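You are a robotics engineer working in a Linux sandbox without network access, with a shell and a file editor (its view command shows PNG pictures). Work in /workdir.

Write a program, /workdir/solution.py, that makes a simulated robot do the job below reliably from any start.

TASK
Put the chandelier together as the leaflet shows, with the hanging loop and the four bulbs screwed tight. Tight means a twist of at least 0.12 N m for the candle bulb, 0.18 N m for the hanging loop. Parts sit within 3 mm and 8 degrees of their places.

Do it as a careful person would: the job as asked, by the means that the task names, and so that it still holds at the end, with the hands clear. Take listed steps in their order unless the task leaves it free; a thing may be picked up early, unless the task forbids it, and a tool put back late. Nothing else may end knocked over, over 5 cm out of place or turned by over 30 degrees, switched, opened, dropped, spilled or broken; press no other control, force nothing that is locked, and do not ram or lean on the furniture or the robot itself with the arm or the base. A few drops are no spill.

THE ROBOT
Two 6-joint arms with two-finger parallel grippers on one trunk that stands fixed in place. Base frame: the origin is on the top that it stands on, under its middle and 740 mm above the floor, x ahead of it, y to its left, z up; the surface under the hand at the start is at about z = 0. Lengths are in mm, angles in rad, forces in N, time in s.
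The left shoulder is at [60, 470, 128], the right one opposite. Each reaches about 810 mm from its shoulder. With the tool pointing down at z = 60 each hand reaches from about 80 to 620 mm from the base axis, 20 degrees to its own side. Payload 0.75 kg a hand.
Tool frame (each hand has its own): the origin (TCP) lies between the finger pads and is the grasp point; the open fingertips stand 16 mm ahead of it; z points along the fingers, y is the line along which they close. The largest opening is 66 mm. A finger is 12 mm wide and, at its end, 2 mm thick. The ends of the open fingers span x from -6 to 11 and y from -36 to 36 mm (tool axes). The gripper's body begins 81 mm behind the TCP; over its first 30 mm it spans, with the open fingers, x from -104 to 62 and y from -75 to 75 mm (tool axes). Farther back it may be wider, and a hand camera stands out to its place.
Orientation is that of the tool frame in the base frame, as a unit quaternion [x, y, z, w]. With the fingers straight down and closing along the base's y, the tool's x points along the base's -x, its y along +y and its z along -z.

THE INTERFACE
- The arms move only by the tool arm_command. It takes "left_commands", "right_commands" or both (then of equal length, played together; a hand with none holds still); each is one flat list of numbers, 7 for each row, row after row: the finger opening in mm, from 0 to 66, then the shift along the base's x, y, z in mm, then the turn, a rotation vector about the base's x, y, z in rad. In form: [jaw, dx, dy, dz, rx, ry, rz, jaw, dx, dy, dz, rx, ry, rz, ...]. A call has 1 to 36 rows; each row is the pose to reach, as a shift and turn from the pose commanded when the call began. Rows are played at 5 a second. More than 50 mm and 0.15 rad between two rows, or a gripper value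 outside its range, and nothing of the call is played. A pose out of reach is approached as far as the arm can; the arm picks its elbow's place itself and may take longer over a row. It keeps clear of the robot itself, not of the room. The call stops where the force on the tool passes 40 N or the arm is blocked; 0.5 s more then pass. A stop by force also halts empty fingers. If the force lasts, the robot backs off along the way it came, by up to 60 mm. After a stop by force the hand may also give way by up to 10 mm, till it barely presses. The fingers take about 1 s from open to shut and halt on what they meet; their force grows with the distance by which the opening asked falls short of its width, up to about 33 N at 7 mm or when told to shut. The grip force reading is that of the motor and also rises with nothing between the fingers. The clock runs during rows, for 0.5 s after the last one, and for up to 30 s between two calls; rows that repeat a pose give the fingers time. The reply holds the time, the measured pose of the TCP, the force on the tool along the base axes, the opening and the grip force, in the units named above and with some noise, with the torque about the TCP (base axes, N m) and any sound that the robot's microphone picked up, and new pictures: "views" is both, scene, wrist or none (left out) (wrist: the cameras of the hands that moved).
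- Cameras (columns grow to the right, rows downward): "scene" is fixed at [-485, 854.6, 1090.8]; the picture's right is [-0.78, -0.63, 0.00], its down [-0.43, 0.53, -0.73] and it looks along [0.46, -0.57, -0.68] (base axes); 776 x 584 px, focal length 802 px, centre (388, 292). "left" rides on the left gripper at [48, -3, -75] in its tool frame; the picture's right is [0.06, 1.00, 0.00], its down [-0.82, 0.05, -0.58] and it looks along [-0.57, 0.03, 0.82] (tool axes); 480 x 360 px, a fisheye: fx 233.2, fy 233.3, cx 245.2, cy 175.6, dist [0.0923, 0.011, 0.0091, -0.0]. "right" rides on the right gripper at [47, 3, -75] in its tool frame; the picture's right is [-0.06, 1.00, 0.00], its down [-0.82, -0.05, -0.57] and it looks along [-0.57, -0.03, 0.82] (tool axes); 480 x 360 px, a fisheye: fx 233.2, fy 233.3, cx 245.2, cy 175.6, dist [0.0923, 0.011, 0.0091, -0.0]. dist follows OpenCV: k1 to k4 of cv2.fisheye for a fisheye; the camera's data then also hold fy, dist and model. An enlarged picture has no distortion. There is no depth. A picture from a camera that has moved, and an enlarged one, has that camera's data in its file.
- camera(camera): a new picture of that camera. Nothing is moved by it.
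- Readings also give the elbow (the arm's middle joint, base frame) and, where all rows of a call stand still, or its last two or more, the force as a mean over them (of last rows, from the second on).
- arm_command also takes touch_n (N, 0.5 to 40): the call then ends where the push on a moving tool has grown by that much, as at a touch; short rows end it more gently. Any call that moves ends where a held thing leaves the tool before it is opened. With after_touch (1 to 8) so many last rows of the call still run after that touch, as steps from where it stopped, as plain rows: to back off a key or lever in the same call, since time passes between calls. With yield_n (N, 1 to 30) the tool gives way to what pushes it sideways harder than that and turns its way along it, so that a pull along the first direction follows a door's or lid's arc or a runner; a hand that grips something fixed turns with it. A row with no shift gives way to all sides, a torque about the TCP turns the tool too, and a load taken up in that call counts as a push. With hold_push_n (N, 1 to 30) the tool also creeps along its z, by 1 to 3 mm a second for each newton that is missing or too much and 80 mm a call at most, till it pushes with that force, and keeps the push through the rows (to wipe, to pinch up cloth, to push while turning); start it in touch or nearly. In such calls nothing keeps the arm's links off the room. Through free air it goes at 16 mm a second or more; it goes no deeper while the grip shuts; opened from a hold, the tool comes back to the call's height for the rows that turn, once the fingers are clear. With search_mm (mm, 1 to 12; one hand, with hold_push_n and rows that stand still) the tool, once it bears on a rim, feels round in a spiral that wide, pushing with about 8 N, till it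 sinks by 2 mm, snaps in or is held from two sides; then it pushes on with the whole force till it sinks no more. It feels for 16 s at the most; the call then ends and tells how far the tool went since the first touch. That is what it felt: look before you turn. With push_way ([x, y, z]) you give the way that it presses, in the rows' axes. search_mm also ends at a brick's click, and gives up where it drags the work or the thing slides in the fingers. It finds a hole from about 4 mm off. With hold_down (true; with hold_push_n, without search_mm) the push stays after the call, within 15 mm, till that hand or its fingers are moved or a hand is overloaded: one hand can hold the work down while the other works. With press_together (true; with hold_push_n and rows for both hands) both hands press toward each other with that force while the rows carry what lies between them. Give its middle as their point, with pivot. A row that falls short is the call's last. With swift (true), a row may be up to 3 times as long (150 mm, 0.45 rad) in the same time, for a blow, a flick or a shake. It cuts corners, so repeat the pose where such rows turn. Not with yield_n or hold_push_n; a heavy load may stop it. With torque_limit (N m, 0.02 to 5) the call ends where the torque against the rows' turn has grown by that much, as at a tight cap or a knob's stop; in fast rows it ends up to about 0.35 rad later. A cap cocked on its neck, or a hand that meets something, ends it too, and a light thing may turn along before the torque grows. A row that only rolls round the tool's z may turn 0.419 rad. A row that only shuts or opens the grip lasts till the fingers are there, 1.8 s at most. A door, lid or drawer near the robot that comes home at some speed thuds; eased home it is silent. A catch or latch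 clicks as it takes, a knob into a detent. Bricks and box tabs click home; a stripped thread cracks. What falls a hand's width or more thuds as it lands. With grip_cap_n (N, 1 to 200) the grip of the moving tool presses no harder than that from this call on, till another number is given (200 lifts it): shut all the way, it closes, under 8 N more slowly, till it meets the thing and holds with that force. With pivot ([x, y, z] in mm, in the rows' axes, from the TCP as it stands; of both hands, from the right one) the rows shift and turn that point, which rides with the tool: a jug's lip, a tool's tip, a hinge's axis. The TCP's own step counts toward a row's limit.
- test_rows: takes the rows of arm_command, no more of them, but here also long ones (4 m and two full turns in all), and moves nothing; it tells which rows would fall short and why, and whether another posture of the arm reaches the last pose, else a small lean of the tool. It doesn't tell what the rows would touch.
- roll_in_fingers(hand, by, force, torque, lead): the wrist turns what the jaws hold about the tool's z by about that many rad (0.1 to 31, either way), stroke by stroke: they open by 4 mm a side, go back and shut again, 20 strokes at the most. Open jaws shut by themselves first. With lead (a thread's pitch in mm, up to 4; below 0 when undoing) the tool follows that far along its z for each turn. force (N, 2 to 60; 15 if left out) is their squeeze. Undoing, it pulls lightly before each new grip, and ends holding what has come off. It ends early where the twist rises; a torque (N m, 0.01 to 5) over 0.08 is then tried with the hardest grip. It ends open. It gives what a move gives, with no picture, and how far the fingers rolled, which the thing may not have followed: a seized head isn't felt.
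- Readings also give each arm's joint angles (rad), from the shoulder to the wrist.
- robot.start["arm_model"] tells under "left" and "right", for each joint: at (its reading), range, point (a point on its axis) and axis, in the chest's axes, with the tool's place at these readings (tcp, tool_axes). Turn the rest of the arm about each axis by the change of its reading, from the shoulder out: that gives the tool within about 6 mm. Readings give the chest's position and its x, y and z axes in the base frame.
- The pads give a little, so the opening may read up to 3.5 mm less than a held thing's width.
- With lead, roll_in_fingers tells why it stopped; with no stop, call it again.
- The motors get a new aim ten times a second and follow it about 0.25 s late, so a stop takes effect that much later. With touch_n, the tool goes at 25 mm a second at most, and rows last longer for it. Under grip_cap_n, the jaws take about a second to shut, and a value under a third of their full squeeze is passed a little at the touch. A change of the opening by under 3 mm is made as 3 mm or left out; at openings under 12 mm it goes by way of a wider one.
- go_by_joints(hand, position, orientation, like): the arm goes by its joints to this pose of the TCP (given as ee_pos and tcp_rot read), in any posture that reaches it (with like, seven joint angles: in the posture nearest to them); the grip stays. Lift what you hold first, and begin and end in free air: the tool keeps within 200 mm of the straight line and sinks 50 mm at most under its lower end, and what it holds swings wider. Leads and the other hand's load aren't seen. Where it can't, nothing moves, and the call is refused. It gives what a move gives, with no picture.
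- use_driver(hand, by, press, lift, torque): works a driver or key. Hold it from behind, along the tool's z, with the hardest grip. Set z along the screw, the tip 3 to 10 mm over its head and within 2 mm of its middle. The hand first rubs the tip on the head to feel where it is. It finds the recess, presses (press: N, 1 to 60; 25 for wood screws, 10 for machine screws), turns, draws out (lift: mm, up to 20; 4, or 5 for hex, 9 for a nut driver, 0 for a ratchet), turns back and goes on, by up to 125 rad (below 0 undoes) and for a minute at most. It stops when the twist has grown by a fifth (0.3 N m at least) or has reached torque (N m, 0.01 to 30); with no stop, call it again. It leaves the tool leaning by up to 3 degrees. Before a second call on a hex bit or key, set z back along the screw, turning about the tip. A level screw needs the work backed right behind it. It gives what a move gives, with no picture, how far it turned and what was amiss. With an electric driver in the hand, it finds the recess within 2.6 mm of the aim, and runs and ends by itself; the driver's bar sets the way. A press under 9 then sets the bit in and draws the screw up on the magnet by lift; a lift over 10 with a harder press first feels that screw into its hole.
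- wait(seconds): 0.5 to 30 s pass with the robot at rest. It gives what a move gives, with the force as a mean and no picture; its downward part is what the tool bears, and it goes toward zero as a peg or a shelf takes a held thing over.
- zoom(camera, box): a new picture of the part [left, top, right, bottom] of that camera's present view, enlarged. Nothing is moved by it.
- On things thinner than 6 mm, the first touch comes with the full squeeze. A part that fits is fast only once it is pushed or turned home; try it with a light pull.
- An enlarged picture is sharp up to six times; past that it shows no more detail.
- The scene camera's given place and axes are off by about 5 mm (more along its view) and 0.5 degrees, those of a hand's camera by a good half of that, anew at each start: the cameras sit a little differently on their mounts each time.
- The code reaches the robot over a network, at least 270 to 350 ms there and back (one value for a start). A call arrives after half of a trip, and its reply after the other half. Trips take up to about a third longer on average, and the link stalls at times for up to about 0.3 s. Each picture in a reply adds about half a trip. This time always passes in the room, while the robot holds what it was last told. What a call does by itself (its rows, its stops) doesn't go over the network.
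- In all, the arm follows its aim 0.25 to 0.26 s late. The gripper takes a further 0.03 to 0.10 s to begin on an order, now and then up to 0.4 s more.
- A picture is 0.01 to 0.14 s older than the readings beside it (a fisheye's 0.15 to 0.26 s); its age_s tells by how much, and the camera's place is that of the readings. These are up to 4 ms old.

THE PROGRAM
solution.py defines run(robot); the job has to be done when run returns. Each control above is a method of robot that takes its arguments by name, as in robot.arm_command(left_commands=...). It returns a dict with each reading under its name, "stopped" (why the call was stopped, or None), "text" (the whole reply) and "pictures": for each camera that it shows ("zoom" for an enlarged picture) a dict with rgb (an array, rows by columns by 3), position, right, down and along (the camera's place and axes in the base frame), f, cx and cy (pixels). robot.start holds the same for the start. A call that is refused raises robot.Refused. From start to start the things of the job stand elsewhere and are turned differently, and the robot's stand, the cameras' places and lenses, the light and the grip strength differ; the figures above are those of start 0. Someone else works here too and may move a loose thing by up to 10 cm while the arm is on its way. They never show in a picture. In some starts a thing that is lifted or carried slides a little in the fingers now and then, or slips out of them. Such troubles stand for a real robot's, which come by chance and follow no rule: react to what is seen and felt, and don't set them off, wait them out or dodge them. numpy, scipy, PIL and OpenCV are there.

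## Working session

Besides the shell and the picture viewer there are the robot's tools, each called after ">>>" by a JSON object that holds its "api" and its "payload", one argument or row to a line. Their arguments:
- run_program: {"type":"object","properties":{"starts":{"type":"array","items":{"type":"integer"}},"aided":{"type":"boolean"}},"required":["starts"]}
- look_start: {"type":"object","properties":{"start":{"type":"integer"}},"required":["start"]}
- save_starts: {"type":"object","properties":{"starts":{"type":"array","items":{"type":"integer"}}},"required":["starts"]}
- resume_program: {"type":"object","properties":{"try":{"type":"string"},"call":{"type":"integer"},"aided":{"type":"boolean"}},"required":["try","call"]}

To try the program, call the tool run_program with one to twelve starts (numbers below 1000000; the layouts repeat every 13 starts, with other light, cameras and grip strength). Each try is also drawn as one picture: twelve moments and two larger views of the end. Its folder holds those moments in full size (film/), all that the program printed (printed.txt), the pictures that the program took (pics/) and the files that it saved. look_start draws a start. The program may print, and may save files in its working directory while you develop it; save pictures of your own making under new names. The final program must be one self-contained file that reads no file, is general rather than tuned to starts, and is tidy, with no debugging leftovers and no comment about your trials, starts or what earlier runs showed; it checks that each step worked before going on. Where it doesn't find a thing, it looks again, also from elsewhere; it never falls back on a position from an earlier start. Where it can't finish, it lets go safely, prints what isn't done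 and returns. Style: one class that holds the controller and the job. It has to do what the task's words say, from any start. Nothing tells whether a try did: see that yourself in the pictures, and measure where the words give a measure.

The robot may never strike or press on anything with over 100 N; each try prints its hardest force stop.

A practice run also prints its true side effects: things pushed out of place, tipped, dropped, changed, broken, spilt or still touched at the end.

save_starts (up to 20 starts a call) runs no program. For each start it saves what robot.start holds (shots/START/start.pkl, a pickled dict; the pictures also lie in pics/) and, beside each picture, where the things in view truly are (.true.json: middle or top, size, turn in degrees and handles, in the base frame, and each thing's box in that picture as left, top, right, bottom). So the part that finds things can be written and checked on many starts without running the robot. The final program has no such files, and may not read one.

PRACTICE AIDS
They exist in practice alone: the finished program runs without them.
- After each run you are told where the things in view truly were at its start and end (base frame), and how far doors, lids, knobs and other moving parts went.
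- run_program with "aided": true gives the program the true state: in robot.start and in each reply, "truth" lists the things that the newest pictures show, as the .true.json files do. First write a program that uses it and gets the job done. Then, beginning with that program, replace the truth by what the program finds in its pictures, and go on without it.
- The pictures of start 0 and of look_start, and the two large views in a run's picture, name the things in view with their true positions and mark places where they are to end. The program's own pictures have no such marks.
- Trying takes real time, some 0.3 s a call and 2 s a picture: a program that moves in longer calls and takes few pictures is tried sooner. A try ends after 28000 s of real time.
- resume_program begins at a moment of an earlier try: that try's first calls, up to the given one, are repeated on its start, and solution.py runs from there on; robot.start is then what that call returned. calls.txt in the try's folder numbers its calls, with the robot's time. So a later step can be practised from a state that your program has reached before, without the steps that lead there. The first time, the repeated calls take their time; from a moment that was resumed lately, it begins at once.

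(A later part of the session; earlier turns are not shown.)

>>> {"api": "run_program", "payload": {
  "starts": [154,155,156,157]
}}

```text
start 154: the program ran to its end; ended at 6552 s after 1822 calls; force stops 3, the hardest at 45 N; side effects: none; picture: runs/036_start154/film.png
truly, at the start (base frame, mm): drip dish middle [8.0, 234.0, 9.0], turned -76.0 degrees; candle collar middle [350.0, 135.0, 8.0], turned -83.0 degrees; candle sleeve middle [217.0, -167.0, 25.0], turned -78.0 degrees; drip dish middle [11.0, 323.0, 9.0], turned -83.0 degrees; candle collar middle [207.0, 340.0, 8.0], turned -87.0 degrees; candle sleeve middle [192.0, -105.0, 25.0], turned -81.0 degrees; drip dish middle [181.0, 224.0, 9.0], turned -61.0 degrees; candle collar middle [269.0, 299.0, 8.0], turned -60.0 degrees; candle sleeve middle [185.0, -307.0, 25.0], turned -64.0 degrees; drip dish middle [138.0, 342.0, 9.0], turned -82.0 degrees; candle collar middle [345.0, 341.0, 8.0], turned -66.0 degrees; candle sleeve middle [199.0, -392.0, 25.0], turned -78.0 degrees; center vase middle [54.0, -170.0, 34.0], turned -103.0 degrees; neck bead middle [114.0, -249.0, 14.0], turned -119.0 degrees; candle bulb middle [270.0, -166.0, 50.0], turned -90.0 degrees; candle bulb middle [270.0, -232.0, 50.0], turned -90.0 degrees
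truly, at the end (base frame, mm): drip dish middle [8.0, 234.0, 9.0], turned -76.0 degrees; candle collar middle [350.0, 135.0, 8.0], turned -83.0 degrees; candle sleeve middle [217.0, -167.0, 25.0], turned -78.0 degrees; drip dish middle [11.0, 323.0, 9.0], turned -83.0 degrees; candle collar middle [207.0, 340.0, 8.0], turned -87.0 degrees; candle sleeve middle [192.0, -105.0, 25.0], turned -81.0 degrees; drip dish middle [197.0, 216.0, 9.0], turned -88.0 degrees; candle collar middle [269.0, 299.0, 8.0], turned -60.0 degrees; candle sleeve middle [355.0, -394.0, 12.0], turned -166.0 degrees; drip dish middle [138.0, 342.0, 9.0], turned -82.0 degrees; candle collar middle [345.0, 341.0, 8.0], turned -66.0 degrees; candle sleeve middle [199.0, -392.0, 25.0], turned -78.0 degrees; center vase middle [22.0, -158.0, 34.0], turned 11.0 degrees; neck bead middle [376.0, -359.0, 17.0], turned 12.0 degrees; candle bulb middle [391.0, -169.0, 17.0], turned -166.0 degrees; candle bulb middle [270.0, -232.0, 50.0], turned -90.0 degrees
Setback: the right arm was stopped: stopped in row 7 (right hand): the force on the tool passed its limit at 45 N (the readings are from after the stop); the commanded pose is now the measured one.
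Setback: the bead is not where it was expected.
Setback: the right arm was stopped: stopped in row 3 (right hand): the force on the tool passed its limit at 45 N (the readings are from after the stop); the commanded pose is now the measured one.
Setback: the right arm was stopped: stopped in row 4 (right hand): the force on the tool passed its limit at 42 N (the readings are from after the stop); the commanded pose is now the measured one.

start 155: the program ran to its end; ended at 726 s after 256 calls; force stops 0; side effects: chand loop on the floor; picture: runs/036_start155/film.png
truly, at the start (base frame, mm): drip dish middle [70.0, 188.0, 9.0], turned -98.0 degrees; candle collar middle [305.0, 234.0, 8.0], turned -97.0 degrees; candle sleeve middle [159.0, -122.0, 25.0], turned -96.0 degrees; drip dish middle [66.0, 321.0, 9.0], turned -118.0 degrees; candle collar middle [294.0, 297.0, 8.0], turned -86.0 degrees; candle sleeve middle [221.0, -256.0, 25.0], turned -90.0 degrees; drip dish middle [188.0, 215.0, 9.0], turned -86.0 degrees; candle collar middle [261.0, 363.0, 8.0], turned -101.0 degrees; candle sleeve middle [163.0, -214.0, 25.0], turned -55.0 degrees; drip dish middle [160.0, 337.0, 9.0], turned -117.0 degrees; candle collar middle [313.0, 366.0, 8.0], turned -87.0 degrees; candle sleeve middle [197.0, -364.0, 25.0], turned -53.0 degrees; center vase middle [92.0, -128.0, 34.0], turned -112.0 degrees; neck bead middle [131.0, -266.0, 14.0], turned -90.0 degrees; candle bulb middle [270.0, -166.0, 50.0], turned -90.0 degrees; candle bulb middle [270.0, -232.0, 50.0], turned -90.0 degrees
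truly, at the end (base frame, mm): 
Setback: the right arm was stopped: out of reach.
Setback: the right arm was stopped: out of reach.
Setback: the right arm was stopped: out of reach.
Setback: the right arm was stopped: out of reach.
Setback: the right arm was stopped: out of reach.
Setback: the right arm was stopped: out of reach.
Setback: the right arm was stopped: out of reach.
Setback: the right arm was stopped: out of reach.
Setback: the right arm was stopped: out of reach.

start 156: the program ran to its end; ended at 1249 s after 408 calls; force stops 0; side effects: none; picture: runs/036_start156/film.png
truly, at the start (base frame, mm): drip dish middle [6.0, 237.0, 9.0], turned -91.0 degrees; candle collar middle [268.0, 233.0, 8.0], turned -97.0 degrees; candle sleeve middle [184.0, -143.0, 25.0], turned -89.0 degrees; drip dish middle [91.0, 329.0, 9.0], turned -71.0 degrees; candle collar middle [361.0, 284.0, 8.0], turned -70.0 degrees; candle sleeve middle [199.0, -206.0, 25.0], turned -102.0 degrees; drip dish middle [190.0, 251.0, 9.0], turned -89.0 degrees; candle collar middle [294.0, 308.0, 8.0], turned -88.0 degrees; candle sleeve middle [214.0, -276.0, 25.0], turned -71.0 degrees; drip dish middle [111.0, 226.0, 9.0], turned -100.0 degrees; candle collar middle [323.0, 437.0, 8.0], turned -75.0 degrees; candle sleeve middle [177.0, -390.0, 25.0], turned -122.0 degrees; center vase middle [106.0, -148.0, 34.0], turned -65.0 degrees; neck bead middle [131.0, -305.0, 14.0], turned -86.0 degrees; candle bulb middle [270.0, -166.0, 50.0], turned -90.0 degrees; candle bulb middle [270.0, -232.0, 50.0], turned -90.0 degrees
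truly, at the end (base frame, mm):

start 157: the program ran to its end; ended at 2024 s after 666 calls; force stops 0; side effects: none; picture: runs/036_start157/film.png
truly, at the start (base frame, mm): drip dish middle [42.0, 186.0, 9.0], turned -96.0 degrees; candle collar middle [231.0, 196.0, 8.0], turned -91.0 degrees; candle sleeve middle [144.0, -113.0, 25.0], turned -72.0 degrees; drip dish middle [47.0, 288.0, 9.0], turned -87.0 degrees; candle collar middle [258.0, 275.0, 8.0], turned -93.0 degrees; candle sleeve middle [220.0, -194.0, 25.0], turned -55.0 degrees; drip dish middle [171.0, 212.0, 9.0], turned -88.0 degrees; candle collar middle [279.0, 348.0, 8.0], turned -101.0 degrees; candle sleeve middle [168.0, -262.0, 25.0], turned -64.0 degrees; drip dish middle [174.0, 316.0, 9.0], turned -82.0 degrees; candle collar middle [220.0, 409.0, 8.0], turned -79.0 degrees; candle sleeve middle [156.0, -346.0, 25.0], turned -64.0 degrees; center vase middle [44.0, -185.0, 34.0], turned -112.0 degrees; neck bead middle [103.0, -287.0, 14.0], turned -111.0 degrees; candle bulb middle [270.0, -166.0, 50.0], turned -90.0 degrees; candle bulb middle [270.0, -232.0, 50.0], turned -90.0 degrees
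truly, at the end (base frame, mm): drip dish middle [42.0, 186.0, 9.0], turned -96.0 degrees; candle collar middle [380.0, 335.0, 8.0], turned -67.0 degrees; candle sleeve middle [144.0, -113.0, 25.0], turned -72.0 degrees; drip dish middle [47.0, 288.0, 9.0], turned -87.0 degrees; candle collar middle [258.0, 275.0, 8.0], turned -93.0 degrees; candle sleeve middle [220.0, -194.0, 25.0], turned -55.0 degrees; drip dish middle [167.0, 219.0, 9.0], turned 74.0 degrees; candle collar middle [279.0, 348.0, 8.0], turned -101.0 degrees; candle sleeve middle [168.0, -261.0, 25.0], turned -64.0 degrees; drip dish middle [174.0, 316.0, 9.0], turned -82.0 degrees; candle collar middle [220.0, 409.0, 8.0], turned -79.0 degrees; candle sleeve middle [213.0, -282.0, 12.0], turned -136.0 degrees; center vase middle [390.0, -394.0, 34.0], turned 168.0 degrees; neck bead middle [76.0, -300.0, 17.0], turned -94.0 degrees; candle bulb middle [336.0, -209.0, 17.0], turned 32.0 degrees; candle bulb middle [270.0, -232.0, 50.0], turned -90.0 degrees
Setback: the right arm was stopped: out of reach.
Setback: the right arm was stopped: out of reach.
Setback: the right arm was stopped: out of reach.
Setback: the right arm was stopped: out of reach.
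Setback: the right arm was stopped: out of reach.
Setback: the bulb is not where it was expected.
```

```bash
cd /workdir && cp tmp/core034.py solution.py && for s in 154 155 156 157; do echo "=== $s"; grep -n "CASE\|TOPPLE\|RESULT\|SETBACK\|topple failed\|examined\| pick \|picked\|lay down\|set down\|SCREWED\|STOPPED\|SOUND\|Error\|searched" runs/036_start$s/dev.txt | cut -d: -f2- | cut -c1-210 | head -90; done
```

```text
=== 154
[36]  searched, missing []
[36] CASE 0 sleeve
[37]  pick sleeve right [ 186. -308.] lean 0 hd 20 cost 0.3
[53]  picked held [2.7 0.  4.1] lean 0.00 w 25.0 f 16.5
[57] TOPPLE sleeve at [ 178.5 -286.1   36.2] tilt 1.10
[71]   examined (array([ 179.4, -294.6,   13.5]), 'tilt 1.56 hd -62') up 0.00 lying 0 42 0 0 0 0 0 43 8 0 0 0 | up 0.00 lying 0 51 16 0 0 0 0 49 17 0 0 0
[71]  searched, missing []
[72]  pick sleeve right [ 167.6 -272.5] lean 0.15 hd 118 cost 31.19
[82]  picked held [1.9 0.  5.3] lean -1.41 w 24.7 f 15.3
[82]  set down sleeve
[82]  lay down sleeve held -1.41
[98]   examined None up 0.02 lying 17 0 0 0 0 0 18 0 0 0 0 0 | up 0.00 lying 0 0 0 0 0 0 0 0 0 0 0 0
[115]   examined None up 0.00 lying 18 0 0 0 0 0 0 0 0 0 0 0 | up 0.00 lying 0 0 0 0 0 0 0 0 0 0 0 0
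[131]   examined None up 0.00 lying 0 0 0 0 0 0 0 0 0 0 0 0 | up 0.00 lying 0 0 0 0 0 0 0 0 0 0 0 0
[147]   examined None up 0.00 lying 0 0 0 0 0 0 0 0 0 0 0 0 | up 0.00 lying 0 0 0 0 0 0 0 0 0 0 0 0
[164]   examined None up 0.00 lying 0 0 0 0 0 3 0 0 0 0 0 0 | up 0.03 lying 0 0 0 0 0 0 0 0 0 0 0 0
[164]  searched, missing ['sleeve']
[191]   examined None up 0.02 lying 0 0 0 0 0 0 0 0 0 0 0 0 | up 0.00 lying 0 0 0 0 0 0 0 0 0 0 0 0
[191]  searched, missing ['sleeve']
[191] RESULT sleeve DEAD not found
[191] CASE 1 dish
[192]  pick dish left [182. 225.] lean -0.6 hd 10 cost 0.07
[201]  picked held [1.6 0.  7.2] lean -0.60 w 54.4 f 19.0
[205] TOPPLE dish at [157.4 266.2  68.1] tilt 2.05
[219]   examined (array([123.9, 257.3,   6.9]), 'tilt 3.13 hd -8') up 0.18 lying 82 82 82 82 82 82 82 82 82 82 82 82 | up 0.00 lying 78 78 78 78 78 78 78 78 78 78 78 78
[246]   examined None up 0.02 lying 19 26 0 0 0 3 18 21 0 0 0 3 | up 0.03 lying 0 0 0 0 0 0 0 0 0 0 0 0
[263]   examined None up 0.02 lying 0 0 0 0 0 0 0 0 0 0 0 0 | up 0.00 lying 0 0 0 0 0 0 0 0 0 0 0 0
[279]   examined None up 0.00 lying 0 0 0 0 0 4 0 0 0 0 0 0 | up 0.00 lying 0 0 0 0 0 0 0 0 0 0 0 0
[279]  searched, missing ['sleeve']
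[280]  pick dish left [123.1 257.4] lean 0.95 hd 160 cost 33.64
[292]  picked held [ 1.9  0.  19.4] lean -2.17 w 54.6 f 18.7
[292]  set down dish
[292]  lay down dish held -2.17
[316]   examined (array([197.6, 216. ,   8.5]), 'tilt 0.00 hd 174') up 0.81 lying 34 34 34 34 34 34 34 34 34 34 34 34 | up 0.83 lying 55 55 55 55 55 55 55 55 55 55 55 55
[343]   examined None up 0.03 lying 19 25 0 0 0 0 18 19 0 0 0 0 | up 0.00 lying 0 0 0 0 0 0 0 0 0 0 0 0
[360]   examined None up 0.02 lying 0 0 0 0 0 0 0 0 0 0 0 0 | up 0.00 lying 0 0 0 0 0 0 0 0 0 0 0 0
[376]   examined None up 0.00 lying 0 0 0 0 0 0 0 0 0 0 0 0 | up 0.00 lying 0 0 0 0 0 0 0 0 0 0 0 0
[376]  searched, missing ['sleeve']
[376] RESULT dish 1 upright
[376] CASE 2 vase
[377]  pick vase right [  53.9 -169.5] lean 0 hd 100 cost 0.02
[386]  picked held [1.1 0.  9.7] lean -0.00 w 55.1 f 22.6
[390] TOPPLE vase at [  64.2 -192.    38.9] tilt 1.10
[403]   examined (array([  87.8, -207.5,   25.4]), 'tilt 1.89 hd -27') up 0.00 lying 0 0 47 0 0 0 0 0 0 0 0 0 | up 0.00 lying 0 0 51 0 0 24 0 0 0 0 0 0
[419]   examined None up 0.02 lying 0 0 0 0 0 3 0 0 0 0 0 3 | up 0.00 lying 0 0 0 0 0 0 0 23 0 0 0 0
[435]   examined None up 0.02 lying 21 0 0 0 0 0 22 0 0 0 0 4 | up 0.05 lying 0 22 0 0 0 0 0 23 0 0 0 0
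[451]   examined None up 0.00 lying 0 0 0 0 0 0 0 0 0 0 0 2 | up 0.00 lying 0 0 0 0 0 0 0 0 0 0 0 0
[468]   examined None up 0.00 lying 0 0 0 0 0 0 0 0 0 0 0 0 | up 0.00 lying 0 0 0 0 0 0 0 0 0 0 0 0
[468]  searched, missing ['sleeve']
[475]  pick vase right [  60.5 -191.9] lean -0.75 hd -27 cost 27.44
[480]   STOPPED stopped in row 7 (right hand): the force on the tool passed its limit at 45 N (the readings are from after the
[480] SETBACK in step : the right arm was stopped: stopped in row 7 (right hand): the force on the tool passed its limit at 45 N (the readings are from after the stop); the commanded pose is now the measured on
[507]   examined None up 0.00 lying 0 0 0 0 0 3 0 0 0 0 0 0 | up 0.00 lying 0 0 0 0 0 10 0 0 5 0 0 10
[524]   examined None up 0.00 lying 0 0 0 0 0 0 16 0 0 0 0 0 | up 0.00 lying 0 0 0 0 0 9 0 0 0 0 0 9
[540]   examined None up 0.00 lying 16 0 0 0 0 0 17 0 0 0 0 0 | up 0.00 lying 0 0 0 0 0 10 0 0 0 0 0 10
[556]   examined None up 0.00 lying 0 0 0 0 0 0 0 0 0 0 0 0 | up 0.00 lying 0 0 0 0 0 0 0 0 0 0 0 0
[573]   examined None up 0.00 lying 0 0 0 0 0 0 0 0 0 0 0 0 | up 0.04 lying 0 0 0 0 0 0 0 0 0 0 0 0
[573]  searched, missing ['sleeve']
[589]  pick vase right [  60.8 -192. ] lean -0.55 hd -27 cost 29.51
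[599]  picked held [1.9 0.  8.8] lean 1.30 w 55.3 f 22.7
[599]  set down vase
[599]  lay down vase held 1.30
[617]   examined (array([  22.7, -159.4,   34. ]), 'tilt 0.00 hd 60') up 0.74 lying 0 0 0 0 0 0 5 6 2 13 6 0 | up 0.80 lying 10 0 0 9 0 0 0 0 0 0 11 0
[633]   examined None up 0.00 lying 0 0 0 0 0 3 0 0 0 0 0 0 | up 0.06 lying 0 0 0 0 0 7 0 0 0 0 0 7
[649]   examined None up 0.03 lying 0 0 0 0 0 0 0 0 0 0 0 0 | up 0.00 lying 0 0 0 0 0 7 0 0 0 0 0 7
[665]   examined None up 0.00 lying 0 0 0 0 0 2 0 0 0 0 0 2 | up 0.00 lying 0 0 0 0 0 8 0 0 0 0 0 8
[682]   examined None up 0.00 lying 0 0 0 0 0 0 0 0 0 0 0 2 | up 0.00 lying 0 0 0 0 0 9 0 0 0 0 0 9
[682]  searched, missing ['sleeve']
[682] RESULT vase 2 upright
[682] CASE 3 loop
[683]  pick loop right [ 122.4 -338. ] lean 0 hd 69 cost 2.43
[693]  picked held [ 0.8  0.  10.1] lean 0.00 w 24.8 f 33.0
[697] TOPPLE loop at [ 125.9 -295.4   38.9] tilt 1.10
[711]   examined None up 0.24 lying 0 12 0 0 13 16 12 11 0 0 0 0 | up 0.13 lying 0 17 29 9 15 12 24 41 8 0 17 7
[717]   examined None up 0.00 lying 0 0 0 0 0 3 0 0 0 0 0 3 | up 0.00 lying 0 0 0 0 0 0 0 0 0 0 0 0
[734]   examined None up 0.28 lying 7 13 0 2 0 18 0 0 0 0 3 0 | up 0.19 lying 12 13 24 0 18 0 24 41 10 0 19 1
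[740]   examined None up 0.00 lying 0 0 0 0 0 0 0 0 0 0 0 2 | up 0.00 lying 0 0 0 0 0 0 0 0 0 0 0 0
[756]   examined None up 0.27 lying 8 12 7 7 9 16 11 11 0 0 3 13 | up 0.20 lying 12 14 24 0 17 11 25 39 7 7 18 13
[762]   examined None up 0.00 lying 0 0 0 0 0 0 0 0 0 0 0 0 | up 0.00 lying 0 0 0 0 0 0 0 0 0 0 0 0
[778]   examined None up 0.30 lying 8 11 0 2 0 18 0 0 0 0 2 7 | up 0.21 lying 11 15 19 0 16 0 23 38 8 7 16 0
[784]   examined None up 0.00 lying 0 0 0 0 0 0 0 0 0 0 0 0 | up 0.00 lying 0 0 0 0 0 0 0 0 0 0 0 0
[801]   examined None up 0.32 lying 9 11 0 0 0 17 0 0 0 0 3 0 | up 0.14 lying 13 15 29 0 19 0 23 34 9 0 17 0
[807]   examined None up 0.00 lying 0 0 0 0 0 0 0 0 0 0 0 0 | up 0.00 lying 0 0 0 0 0 0 0 0 6 0 0 0
[807]  searched, missing ['loop', 'sleeve']
[823]   examined None up 0.00 lying 0 0 0 0 0 0 0 0 0 0 0 0 | up 0.00 lying 0 0 0 0 0 0 0 0 0 0 0 0
[839]   examined None up 0.17 lying 10 12 0 6 3 18 14 12 0 0 0 14 | up 0.14 lying 0 16 25 9 16 12 23 37 0 0 15 8
[845]   examined None up 0.00 lying 0 0 10 0 0 0 0 0 10 0 0 0 | up 0.00 lying 0 0 0 0 0 0 0 0 0 0 0 0
[845]  searched, missing ['loop', 'sleeve']
[845] RESULT loop DEAD not found
[845] CASE 4 collar
=== 155
[36]  searched, missing []
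[36] CASE 0 sleeve
[37]  pick sleeve right [ 164. -212.] lean 0 hd 40 cost 0.2
[47]  picked held [1.9 0.  4.1] lean -0.01 w 25.1 f 16.1
[51] TOPPLE sleeve at [ 167.2 -272.    35.9] tilt 1.10
[65]   examined (array([ 180.4, -270.1,   12.4]), 'tilt 1.57 hd 179') up 0.02 lying 0 0 15 81 12 0 0 0 14 84 12 4 | up 0.00 lying 0 0 8 83 0 0 0 0 7 84 0 0
[65]  searched, missing []
[66]  pick sleeve right [ 205.4 -270.5] lean 0.75 hd 359 cost 27.82
[77]  picked held [1.8 0.  6.4] lean -0.83 w 25.1 f 15.9
[77]  set down sleeve
[79] SETBACK in step : the right arm was stopped: out of reach
[87]  set down sleeve
[92] RESULT sleeve 2 upright
[92] CASE 1 dish
[93]  pick dish left [ 64. 324.] lean -0.6 hd 250 cost 0.14
[104]  picked held [2.4 0.  6.4] lean -0.61 w 56.0 f 18.7
[108] TOPPLE dish at [ 49.8 303.9  68.7] tilt 2.06
[111] topple failed the left arm was stopped: out of reach
[140]   examined (array([ -3.3, 296.8,   8.3]), 'tilt 3.13 hd -44') up 0.35 lying 81 81 81 81 81 81 81 81 81 81 81 81 | up 0.00 lying 85 85 85 85 85 85 85 85 85 85 85 85
[140]  searched, missing []
[140] CASE 2 vase
[141]  pick vase right [  94.8 -126.3] lean 0 hd 50 cost 0.69
[151]  picked held [2.3 0.  9.3] lean -0.00 w 55.2 f 22.9
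[154] topple failed the right arm was stopped: out of reach
[158] SETBACK in recover : the right arm was stopped: out of reach
[158]  set down vase
[160] SETBACK in set_down : the right arm was stopped: out of reach
[160] CASE 3 loop
[163]  pick loop right [   2.3 -219.5] lean 0.3 hd 93 cost 1.03
[164]   SOUND heard: thud, thud
[165] topple failed the right arm was stopped: out of reach
[169] SETBACK in recover : the right arm was stopped: out of reach
[169] CASE 4 collar
[170]  pick collar left [305.8 236.8] lean -0.6 hd 320 cost 0.28
[181]  picked held [2.9 0.  8.7] lean -0.60 w 32.1 f 22.3
[185] TOPPLE collar at [270.4 243.9  28.5] tilt 1.57
[198]   examined (array([262.2, 241. ,  16.1]), 'tilt 1.58 hd -6') up 0.00 lying 0 0 0 44 0 0 0 0 0 41 0 0 | up 0.00 lying 0 30 35 95 38 27 0 0 37 87 28 24
[210] SETBACK in search : the right arm was stopped: out of reach
[217]  pick collar left [254.5 241.8] lean -0.7 hd -6 cost 26.11
[227]  picked held [3.3 0.  8.2] lean 0.88 w 32.1 f 22.5
[227]  set down collar
[233] RESULT collar 1 upright
[233] CASE 5 bead
[234]  pick bead right [ 133.6 -266. ] lean -0.6 hd 120 cost 0.06
[236] topple failed the right arm was stopped: out of reach
[240] SETBACK in recover : the right arm was stopped: out of reach
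[240] CASE 6 bulb
[241]  pick bulb right [ 273.1 -363. ] lean 0 hd 80 cost 0.54
[243] topple failed the right arm was stopped: out of reach
[247] SETBACK in recover : the right arm was stopped: out of reach
[253] SETBACK in retire : the right arm was stopped: out of reach
[256] SETBACK in retire : the right arm was stopped: out of reach
=== 156
[36]  searched, missing []
[36] CASE 0 sleeve
[38]  pick sleeve right [ 168. -390.] lean 0 hd 20 cost 3.85
[49]  picked held [2.8 0.  3.5] lean 0.01 w 24.1 f 15.3
[57] TOPPLE sleeve at [ 289.2 -451.2   41. ] tilt 1.10
[70]   examined (array([ 287.8, -444.5,   12.5]), 'tilt 1.57 hd -91') up 0.00 lying 71 0 0 0 0 0 67 0 0 0 0 0 | up 0.00 lying 86 0 0 0 0 0 84 0 0 0 0 15
[70]  searched, missing []
[71]  pick sleeve right [ 288.4 -419.5] lean 0.95 hd 89 cost 23.94
[81]  picked held [1.8 0.  4.9] lean -0.63 w 25.2 f 15.1
[81]  set down sleeve
[87] RESULT sleeve 1 upright
[87] CASE 1 dish
[88]  pick dish left [  0. 238.] lean -0.6 hd 220 cost 0.01
[101]  picked held [2.  0.  6.9] lean -0.60 w 56.8 f 19.7
[105] TOPPLE dish at [ 14.2 225.   68.1] tilt 2.05
[119]   examined (array([-15.6, 221.3,   7.7]), 'tilt 3.12 hd -55') up 0.12 lying 82 82 82 82 82 82 82 82 82 82 82 82 | up 0.00 lying 77 77 77 77 77 77 77 77 77 77 77 77
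[119]  searched, missing []
[120]  pick dish left [-15.7 221.4] lean 0.95 hd 340 cost 33.43
[129]  picked held [ 2.6  0.  17.5] lean -2.20 w 55.1 f 20.4
[129]  set down dish
[129]  lay down dish held -2.20
[146]   examined (array([ -5.9, 177.3,   8.6]), 'tilt 0.00 hd 96') up 0.68 lying 35 35 35 35 35 35 35 35 35 35 35 35 | up 0.73 lying 55 55 55 55 55 55 55 55 55 55 55 55
[146]  searched, missing []
[146] RESULT dish 1 upright
[146] CASE 2 vase
[147]  pick vase right [  98.4 -145.6] lean 0 hd 140 cost 0.17
[158]  picked held [2.3 0.  9.2] lean 0.00 w 54.7 f 26.3
[162] TOPPLE vase at [  77.4 -139.8   39.7] tilt 1.10
[176]   examined (array([  47.4, -132.8,   24.3]), 'tilt 1.82 hd 177') up 0.00 lying 0 0 0 0 0 0 0 0 0 0 0 0 | up 0.00 lying 0 0 12 0 0 0 0 0 0 82 12 0
[176]  searched, missing []
[177]  pick vase right [  80.3 -134.8] lean 1.1 hd 357 cost 25.09
[188]  picked held [2.6 0.  9.7] lean -0.70 w 55.1 f 26.2
[188]  set down vase
[195] RESULT vase 1 upright
[195] CASE 3 loop
[196]  pick loop right [  50.2 -328.8] lean 0 hd 81 cost 2.92
[205]  picked held [ 1.   0.  10.6] lean 0.00 w 25.2 f 25.8
[209] TOPPLE loop at [  36.3 -300.6   34.1] tilt 1.10
[223]   examined (array([  32.3, -284.6,   13.5]), 'tilt 1.82 hd 174') up 0.15 lying 0 0 13 13 0 0 20 18 68 87 20 0 | up 0.01 lying 17 4 0 2 0 0 21 0 9 90 1 4
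[223]  searched, missing []
[224]  pick loop right [  41.9 -285.6] lean 0.95 hd 354 cost 25.49
[233]  picked held [ 0.4  0.  10.3] lean -0.88 w 26.2 f 26.0
[233]  set down loop
[233]  lay down loop held -0.88
[250]   examined (array([  46.5, -282.9,   10. ]), 'tilt 0.00 hd 155') up 0.47 lying 0 0 15 0 0 0 14 0 39 0 21 0 | up 0.59 lying 0 0 19 16 19 27 0 18 0 0 0 0
[250]  searched, missing []
[250] RESULT loop 1 upright
[250] CASE 4 collar
[251]  pick collar left [262.5 235.2] lean -0.6 hd 180 cost 0.56
[264]  picked held [2.8 0.  8.6] lean -0.60 w 31.6 f 26.1
[269] TOPPLE collar at [257.2 221.5  28.4] tilt 1.57
[282]   examined (array([256. , 214. ,  16.2]), 'tilt 1.57 hd -120') up 0.00 lying 40 32 0 0 31 59 44 0 0 0 0 89 | up 0.00 lying 21 0 0 0 26 0 21 0 13 0 22 0
[282]  searched, missing []
[283]  pick collar left [260.  220.9] lean 0.25 hd 60 cost 29.07
[294]  picked held [ 1.6  0.  10.6] lean -1.34 w 32.3 f 25.7
[294]  set down collar
[294]  lay down collar held -1.34
[311]   examined (array([359.3, 360.5,   8.1]), 'tilt 0.00 hd 69') up 0.66 lying 44 37 0 0 0 0 37 0 0 0 0 0 | up 0.61 lying 30 0 35 38 40 0 0 0 0 35 35 0
[311]  searched, missing []
[311] RESULT collar 1 upright
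[311] CASE 5 bead
[312]  pick bead right [ 122.4 -303.9] lean -0.6 hd 80 cost 1.52
[326]  picked held [1.8 0.  6.6] lean -0.60 w 33.7 f 26.4
[333] TOPPLE bead at [ 137.1 -343.5   29.2] tilt 1.50
[346]   examined (array([ 140.4, -344.1,   14.8]), 'tilt 1.59 hd 117') up 0.36 lying 45 72 34 0 27 45 51 89 46 45 32 0 | up 0.41 lying 44 97 42 53 54 40 44 94 39 36 0 0
[346]  searched, missing []
[347]  pick bead right [ 146.8 -356.6] lean 0.75 hd 297 cost 26.42
[357]  picked held [2.4 0.  6.3] lean -0.83 w 34.0 f 26.1
[357]  set down bead
[357]  lay down bead held -0.83
[374]   examined (array([ 374.7, -299. ,   14. ]), 'tilt 0.00 hd -164') up 0.84 lying 60 59 55 63 66 64 76 73 64 46 53 49 | up 0.81 lying 62 50 86 73 74 37 47 59 65 52 46 40
[374]  searched, missing []
[374] RESULT bead 1 upright
[374] CASE 6 bulb
[375]  pick bulb right [ 260.9 -363.7] lean 0 hd 80 cost 0.5
[384]  picked held [0.9 0.  4.2] lean 0.00 w 32.3 f 19.7
[388] TOPPLE bulb at [ 334.6 -382.9   34.5] tilt 1.10
[401]   examined (array([ 337.7, -385. ,   17.1]), 'tilt 1.38 hd 89') up 0.00 lying 46 0 1 1 1 3 32 9 1 3 3 0 | up 0.00 lying 18 0 3 0 0 0 47 0 0 0 0 0
[401]  searched, missing []
[401] RESULT bulb DEAD no plan
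=== 157
[36]  searched, missing []
[36] CASE 0 sleeve
[37]  pick sleeve right [ 150. -348.] lean 0 hd 70 cost 1.61
[46]  picked held [2.6 0.  4.1] lean 0.00 w 25.0 f 12.3
[53] TOPPLE sleeve at [ 197.2 -290.9   39.1] tilt 1.10
[78]   examined None up 0.07 lying 0 15 0 36 0 0 0 18 20 36 0 0 | up 0.00 lying 11 22 17 4 0 2 11 20 17 4 0 2
[94]   examined None up 0.00 lying 0 0 0 35 0 0 0 0 0 36 0 0 | up 0.00 lying 0 0 0 0 0 0 0 0 0 0 0 0
[110]   examined None up 0.00 lying 0 14 0 35 0 0 0 0 0 35 0 0 | up 0.00 lying 0 20 0 0 0 0 0 19 0 0 0 0
[127]   examined None up 0.04 lying 3 15 25 36 0 0 3 13 23 36 0 0 | up 0.00 lying 0 24 0 0 0 0 0 22 0 0 0 0
[127]  searched, missing ['sleeve']
[153]   examined None up 0.05 lying 0 0 0 35 0 0 0 0 0 35 0 0 | up 0.00 lying 0 0 0 0 0 0 0 0 0 0 0 0
[153]  searched, missing ['sleeve']
[153] RESULT sleeve DEAD not found
[153] CASE 1 dish
[156]  pick dish left [167.1 210.9] lean -0.6 hd 10 cost 0.65
[165]  picked held [2.4 0.  7.4] lean -0.60 w 56.4 f 19.4
[169] TOPPLE dish at [163.5 183.2  68.1] tilt 2.05
[182]   examined (array([188.2, 223. ,   7.8]), 'tilt 3.13 hd -3') up 0.15 lying 77 77 77 77 77 77 77 77 77 77 77 77 | up 0.00 lying 76 76 76 76 76 76 76 76 76 76 76 76
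[208]   examined None up 0.00 lying 0 0 0 35 0 0 0 0 21 36 0 0 | up 0.00 lying 13 0 0 0 0 0 13 0 0 0 0 0
[225]   examined (array([ 206., -284.,   13.]), 'tilt 1.57 hd 180') up 0.05 lying 0 15 0 35 0 0 0 14 21 46 0 0 | up 0.00 lying 0 23 0 0 0 0 0 22 0 0 0 0
[225]  searched, missing []
[226]  pick dish left [187.6 223.1] lean 0.95 hd 0 cost 34.31
[236]  picked held [ 2.6  0.  18. ] lean -2.20 w 57.0 f 19.5
[236]  set down dish
[236]  lay down dish held -2.20
[253]   examined (array([162. , 218. ,   8.4]), 'tilt 0.00 hd -165') up 0.84 lying 31 31 31 31 31 31 31 31 31 31 31 31 | up 0.83 lying 44 44 44 44 44 44 44 44 44 44 44 44
[253]  searched, missing []
[253] RESULT dish 1 upright
[253] CASE 2 vase
[254]  pick vase right [  35.4 -186.1] lean 0 hd 90 cost 0.02
[263]  picked held [2.5 0.  9.3] lean 0.01 w 55.1 f 22.3
[266] topple failed the right arm was stopped: out of reach
[275]  set down vase
[280] CASE 3 loop
[281]  pick loop right [  -3.1 -271. ] lean 0 hd 92 cost 0.17
[290]  picked held [0.7 0.  9.9] lean 0.00 w 25.3 f 33.5
[294] TOPPLE loop at [  15.7 -255.8   34.1] tilt 1.10
[308]   examined (array([   8.5, -266.1,   14.9]), 'tilt 1.82 hd -179') up 0.18 lying 0 0 0 0 8 0 16 17 0 85 22 0 | up 0.00 lying 16 7 13 0 11 15 15 13 36 69 0 2
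[308]  searched, missing []
[309]  pick loop right [  18.2 -265.9] lean 0.95 hd 1 cost 25.45
[320]  picked held [-0.5  0.  10.1] lean -0.86 w 26.2 f 33.3
[320]  set down loop
[320]  lay down loop held -0.86
[337]   examined (array([  22.4, -224.6,   10. ]), 'tilt 0.00 hd 134') up 0.67 lying 0 0 13 0 2 0 18 18 30 17 0 0 | up 0.60 lying 0 0 17 23 24 37 21 21 0 0 0 17
[337]  searched, missing []
[337] RESULT loop 1 upright
[337] CASE 4 collar
[338]  pick collar left [227.  193.5] lean -0.6 hd 160 cost 0.59
[351]  picked held [ 0.9  0.  10.3] lean -0.60 w 30.8 f 22.3
[355] TOPPLE collar at [230.4 182.1  27.8] tilt 1.57
[368]   examined (array([225.6, 171.3,  16.1]), 'tilt 1.57 hd -147') up 0.31 lying 38 0 0 0 41 46 31 0 0 0 77 51 | up 0.00 lying 0 0 0 26 39 31 0 0 18 0 43 30
[368]  searched, missing []
[369]  pick collar left [232.3 175.7] lean 0.7 hd 33 cost 27.03
[379]  picked held [2.2 0.  9.7] lean -0.88 w 33.3 f 22.5
[379]  set down collar
[379]  lay down collar held -0.88
[397]   examined (array([376.7, 331.6,   8.1]), 'tilt 0.00 hd 121') up 0.75 lying 50 49 40 0 0 0 41 0 0 0 0 0 | up 0.70 lying 0 0 0 33 48 0 31 0 0 0 0 0
[397]  searched, missing []
[397] RESULT collar 1 upright
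[397] CASE 5 bead
[398]  pick bead right [  93.3 -289. ] lean -0.6 hd 160 cost 1.27
[407]  picked held [2.1 0.  7.5] lean -0.60 w 34.0 f 21.6
[411] TOPPLE bead at [  70.4 -299.5   28.8] tilt 1.50
[424]   examined (array([  65.1, -301.6,   16.3]), 'tilt 1.57 hd 177') up 0.51 lying 48 57 46 78 51 42 64 70 56 87 42 24 | up 0.36 lying 30 34 42 84 0 0 32 43 48 90 37 0
[424]  searched, missing []
[425]  pick bead right [  79.  -302.2] lean 1.0 hd 357 cost 25.95
[433] SETBACK in step : the right arm was stopped: out of reach
[468]  pick bead right [  79.7 -302.5] lean 0.95 hd 357 cost 28.71
[476] SETBACK in step : the right arm was stopped: out of reach
[509]  pick bead right [  80.  -302.7] lean -0.2 hd 176 cost 29.25
[516] SETBACK in step : the right arm was stopped: out of reach
[545]  pick bead right [  79.9 -302.7] lean 0.25 hd 356 cost 29.33
[553] SETBACK in step : the right arm was stopped: out of reach
[579]  pick bead right [  80.1 -302.6] lean 0.85 hd 356 cost 30.53
[586] SETBACK in step : the right arm was stopped: out of reach
[602] RESULT bead 4 FAILED
[602] CASE 6 bulb
[603]  pick bulb right [ 261.9 -169.5] lean 0 hd 70 cost 0.56
[614]  picked held [0.4 0.  4.3] lean -0.01 w 33.0 f 19.5
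[618] TOPPLE bulb at [ 324.7 -191.3   40.6] tilt 1.10
[630]   examined (array([ 330.9, -216.9,   14.7]), 'tilt 1.22 hd 124') up 0.08 lying 13 5 4 0 1 0 0 32 7 0 4 2 | up 0.00 lying 0 0 0 1 3 1 0 43 0 0 2 0
[630]  searched, missing []
[631]  pick bulb right [ 357.6 -256.4] lean 0.2 hd 124 cost 31.99
[635] SETBACK in step : the bulb is not where it was expected
[661]   examined (array([ 327. , -213.4,   18.3]), 'tilt 1.29 hd 121') up 0.00 lying 0 4 0 0 0 1 0 35 0 0 3 0 | up 0.00 lying 40 0 0 0 0 0 0 53 0 0 0 0
[661]  searched, missing []
[661] RESULT bulb DEAD no plan
```

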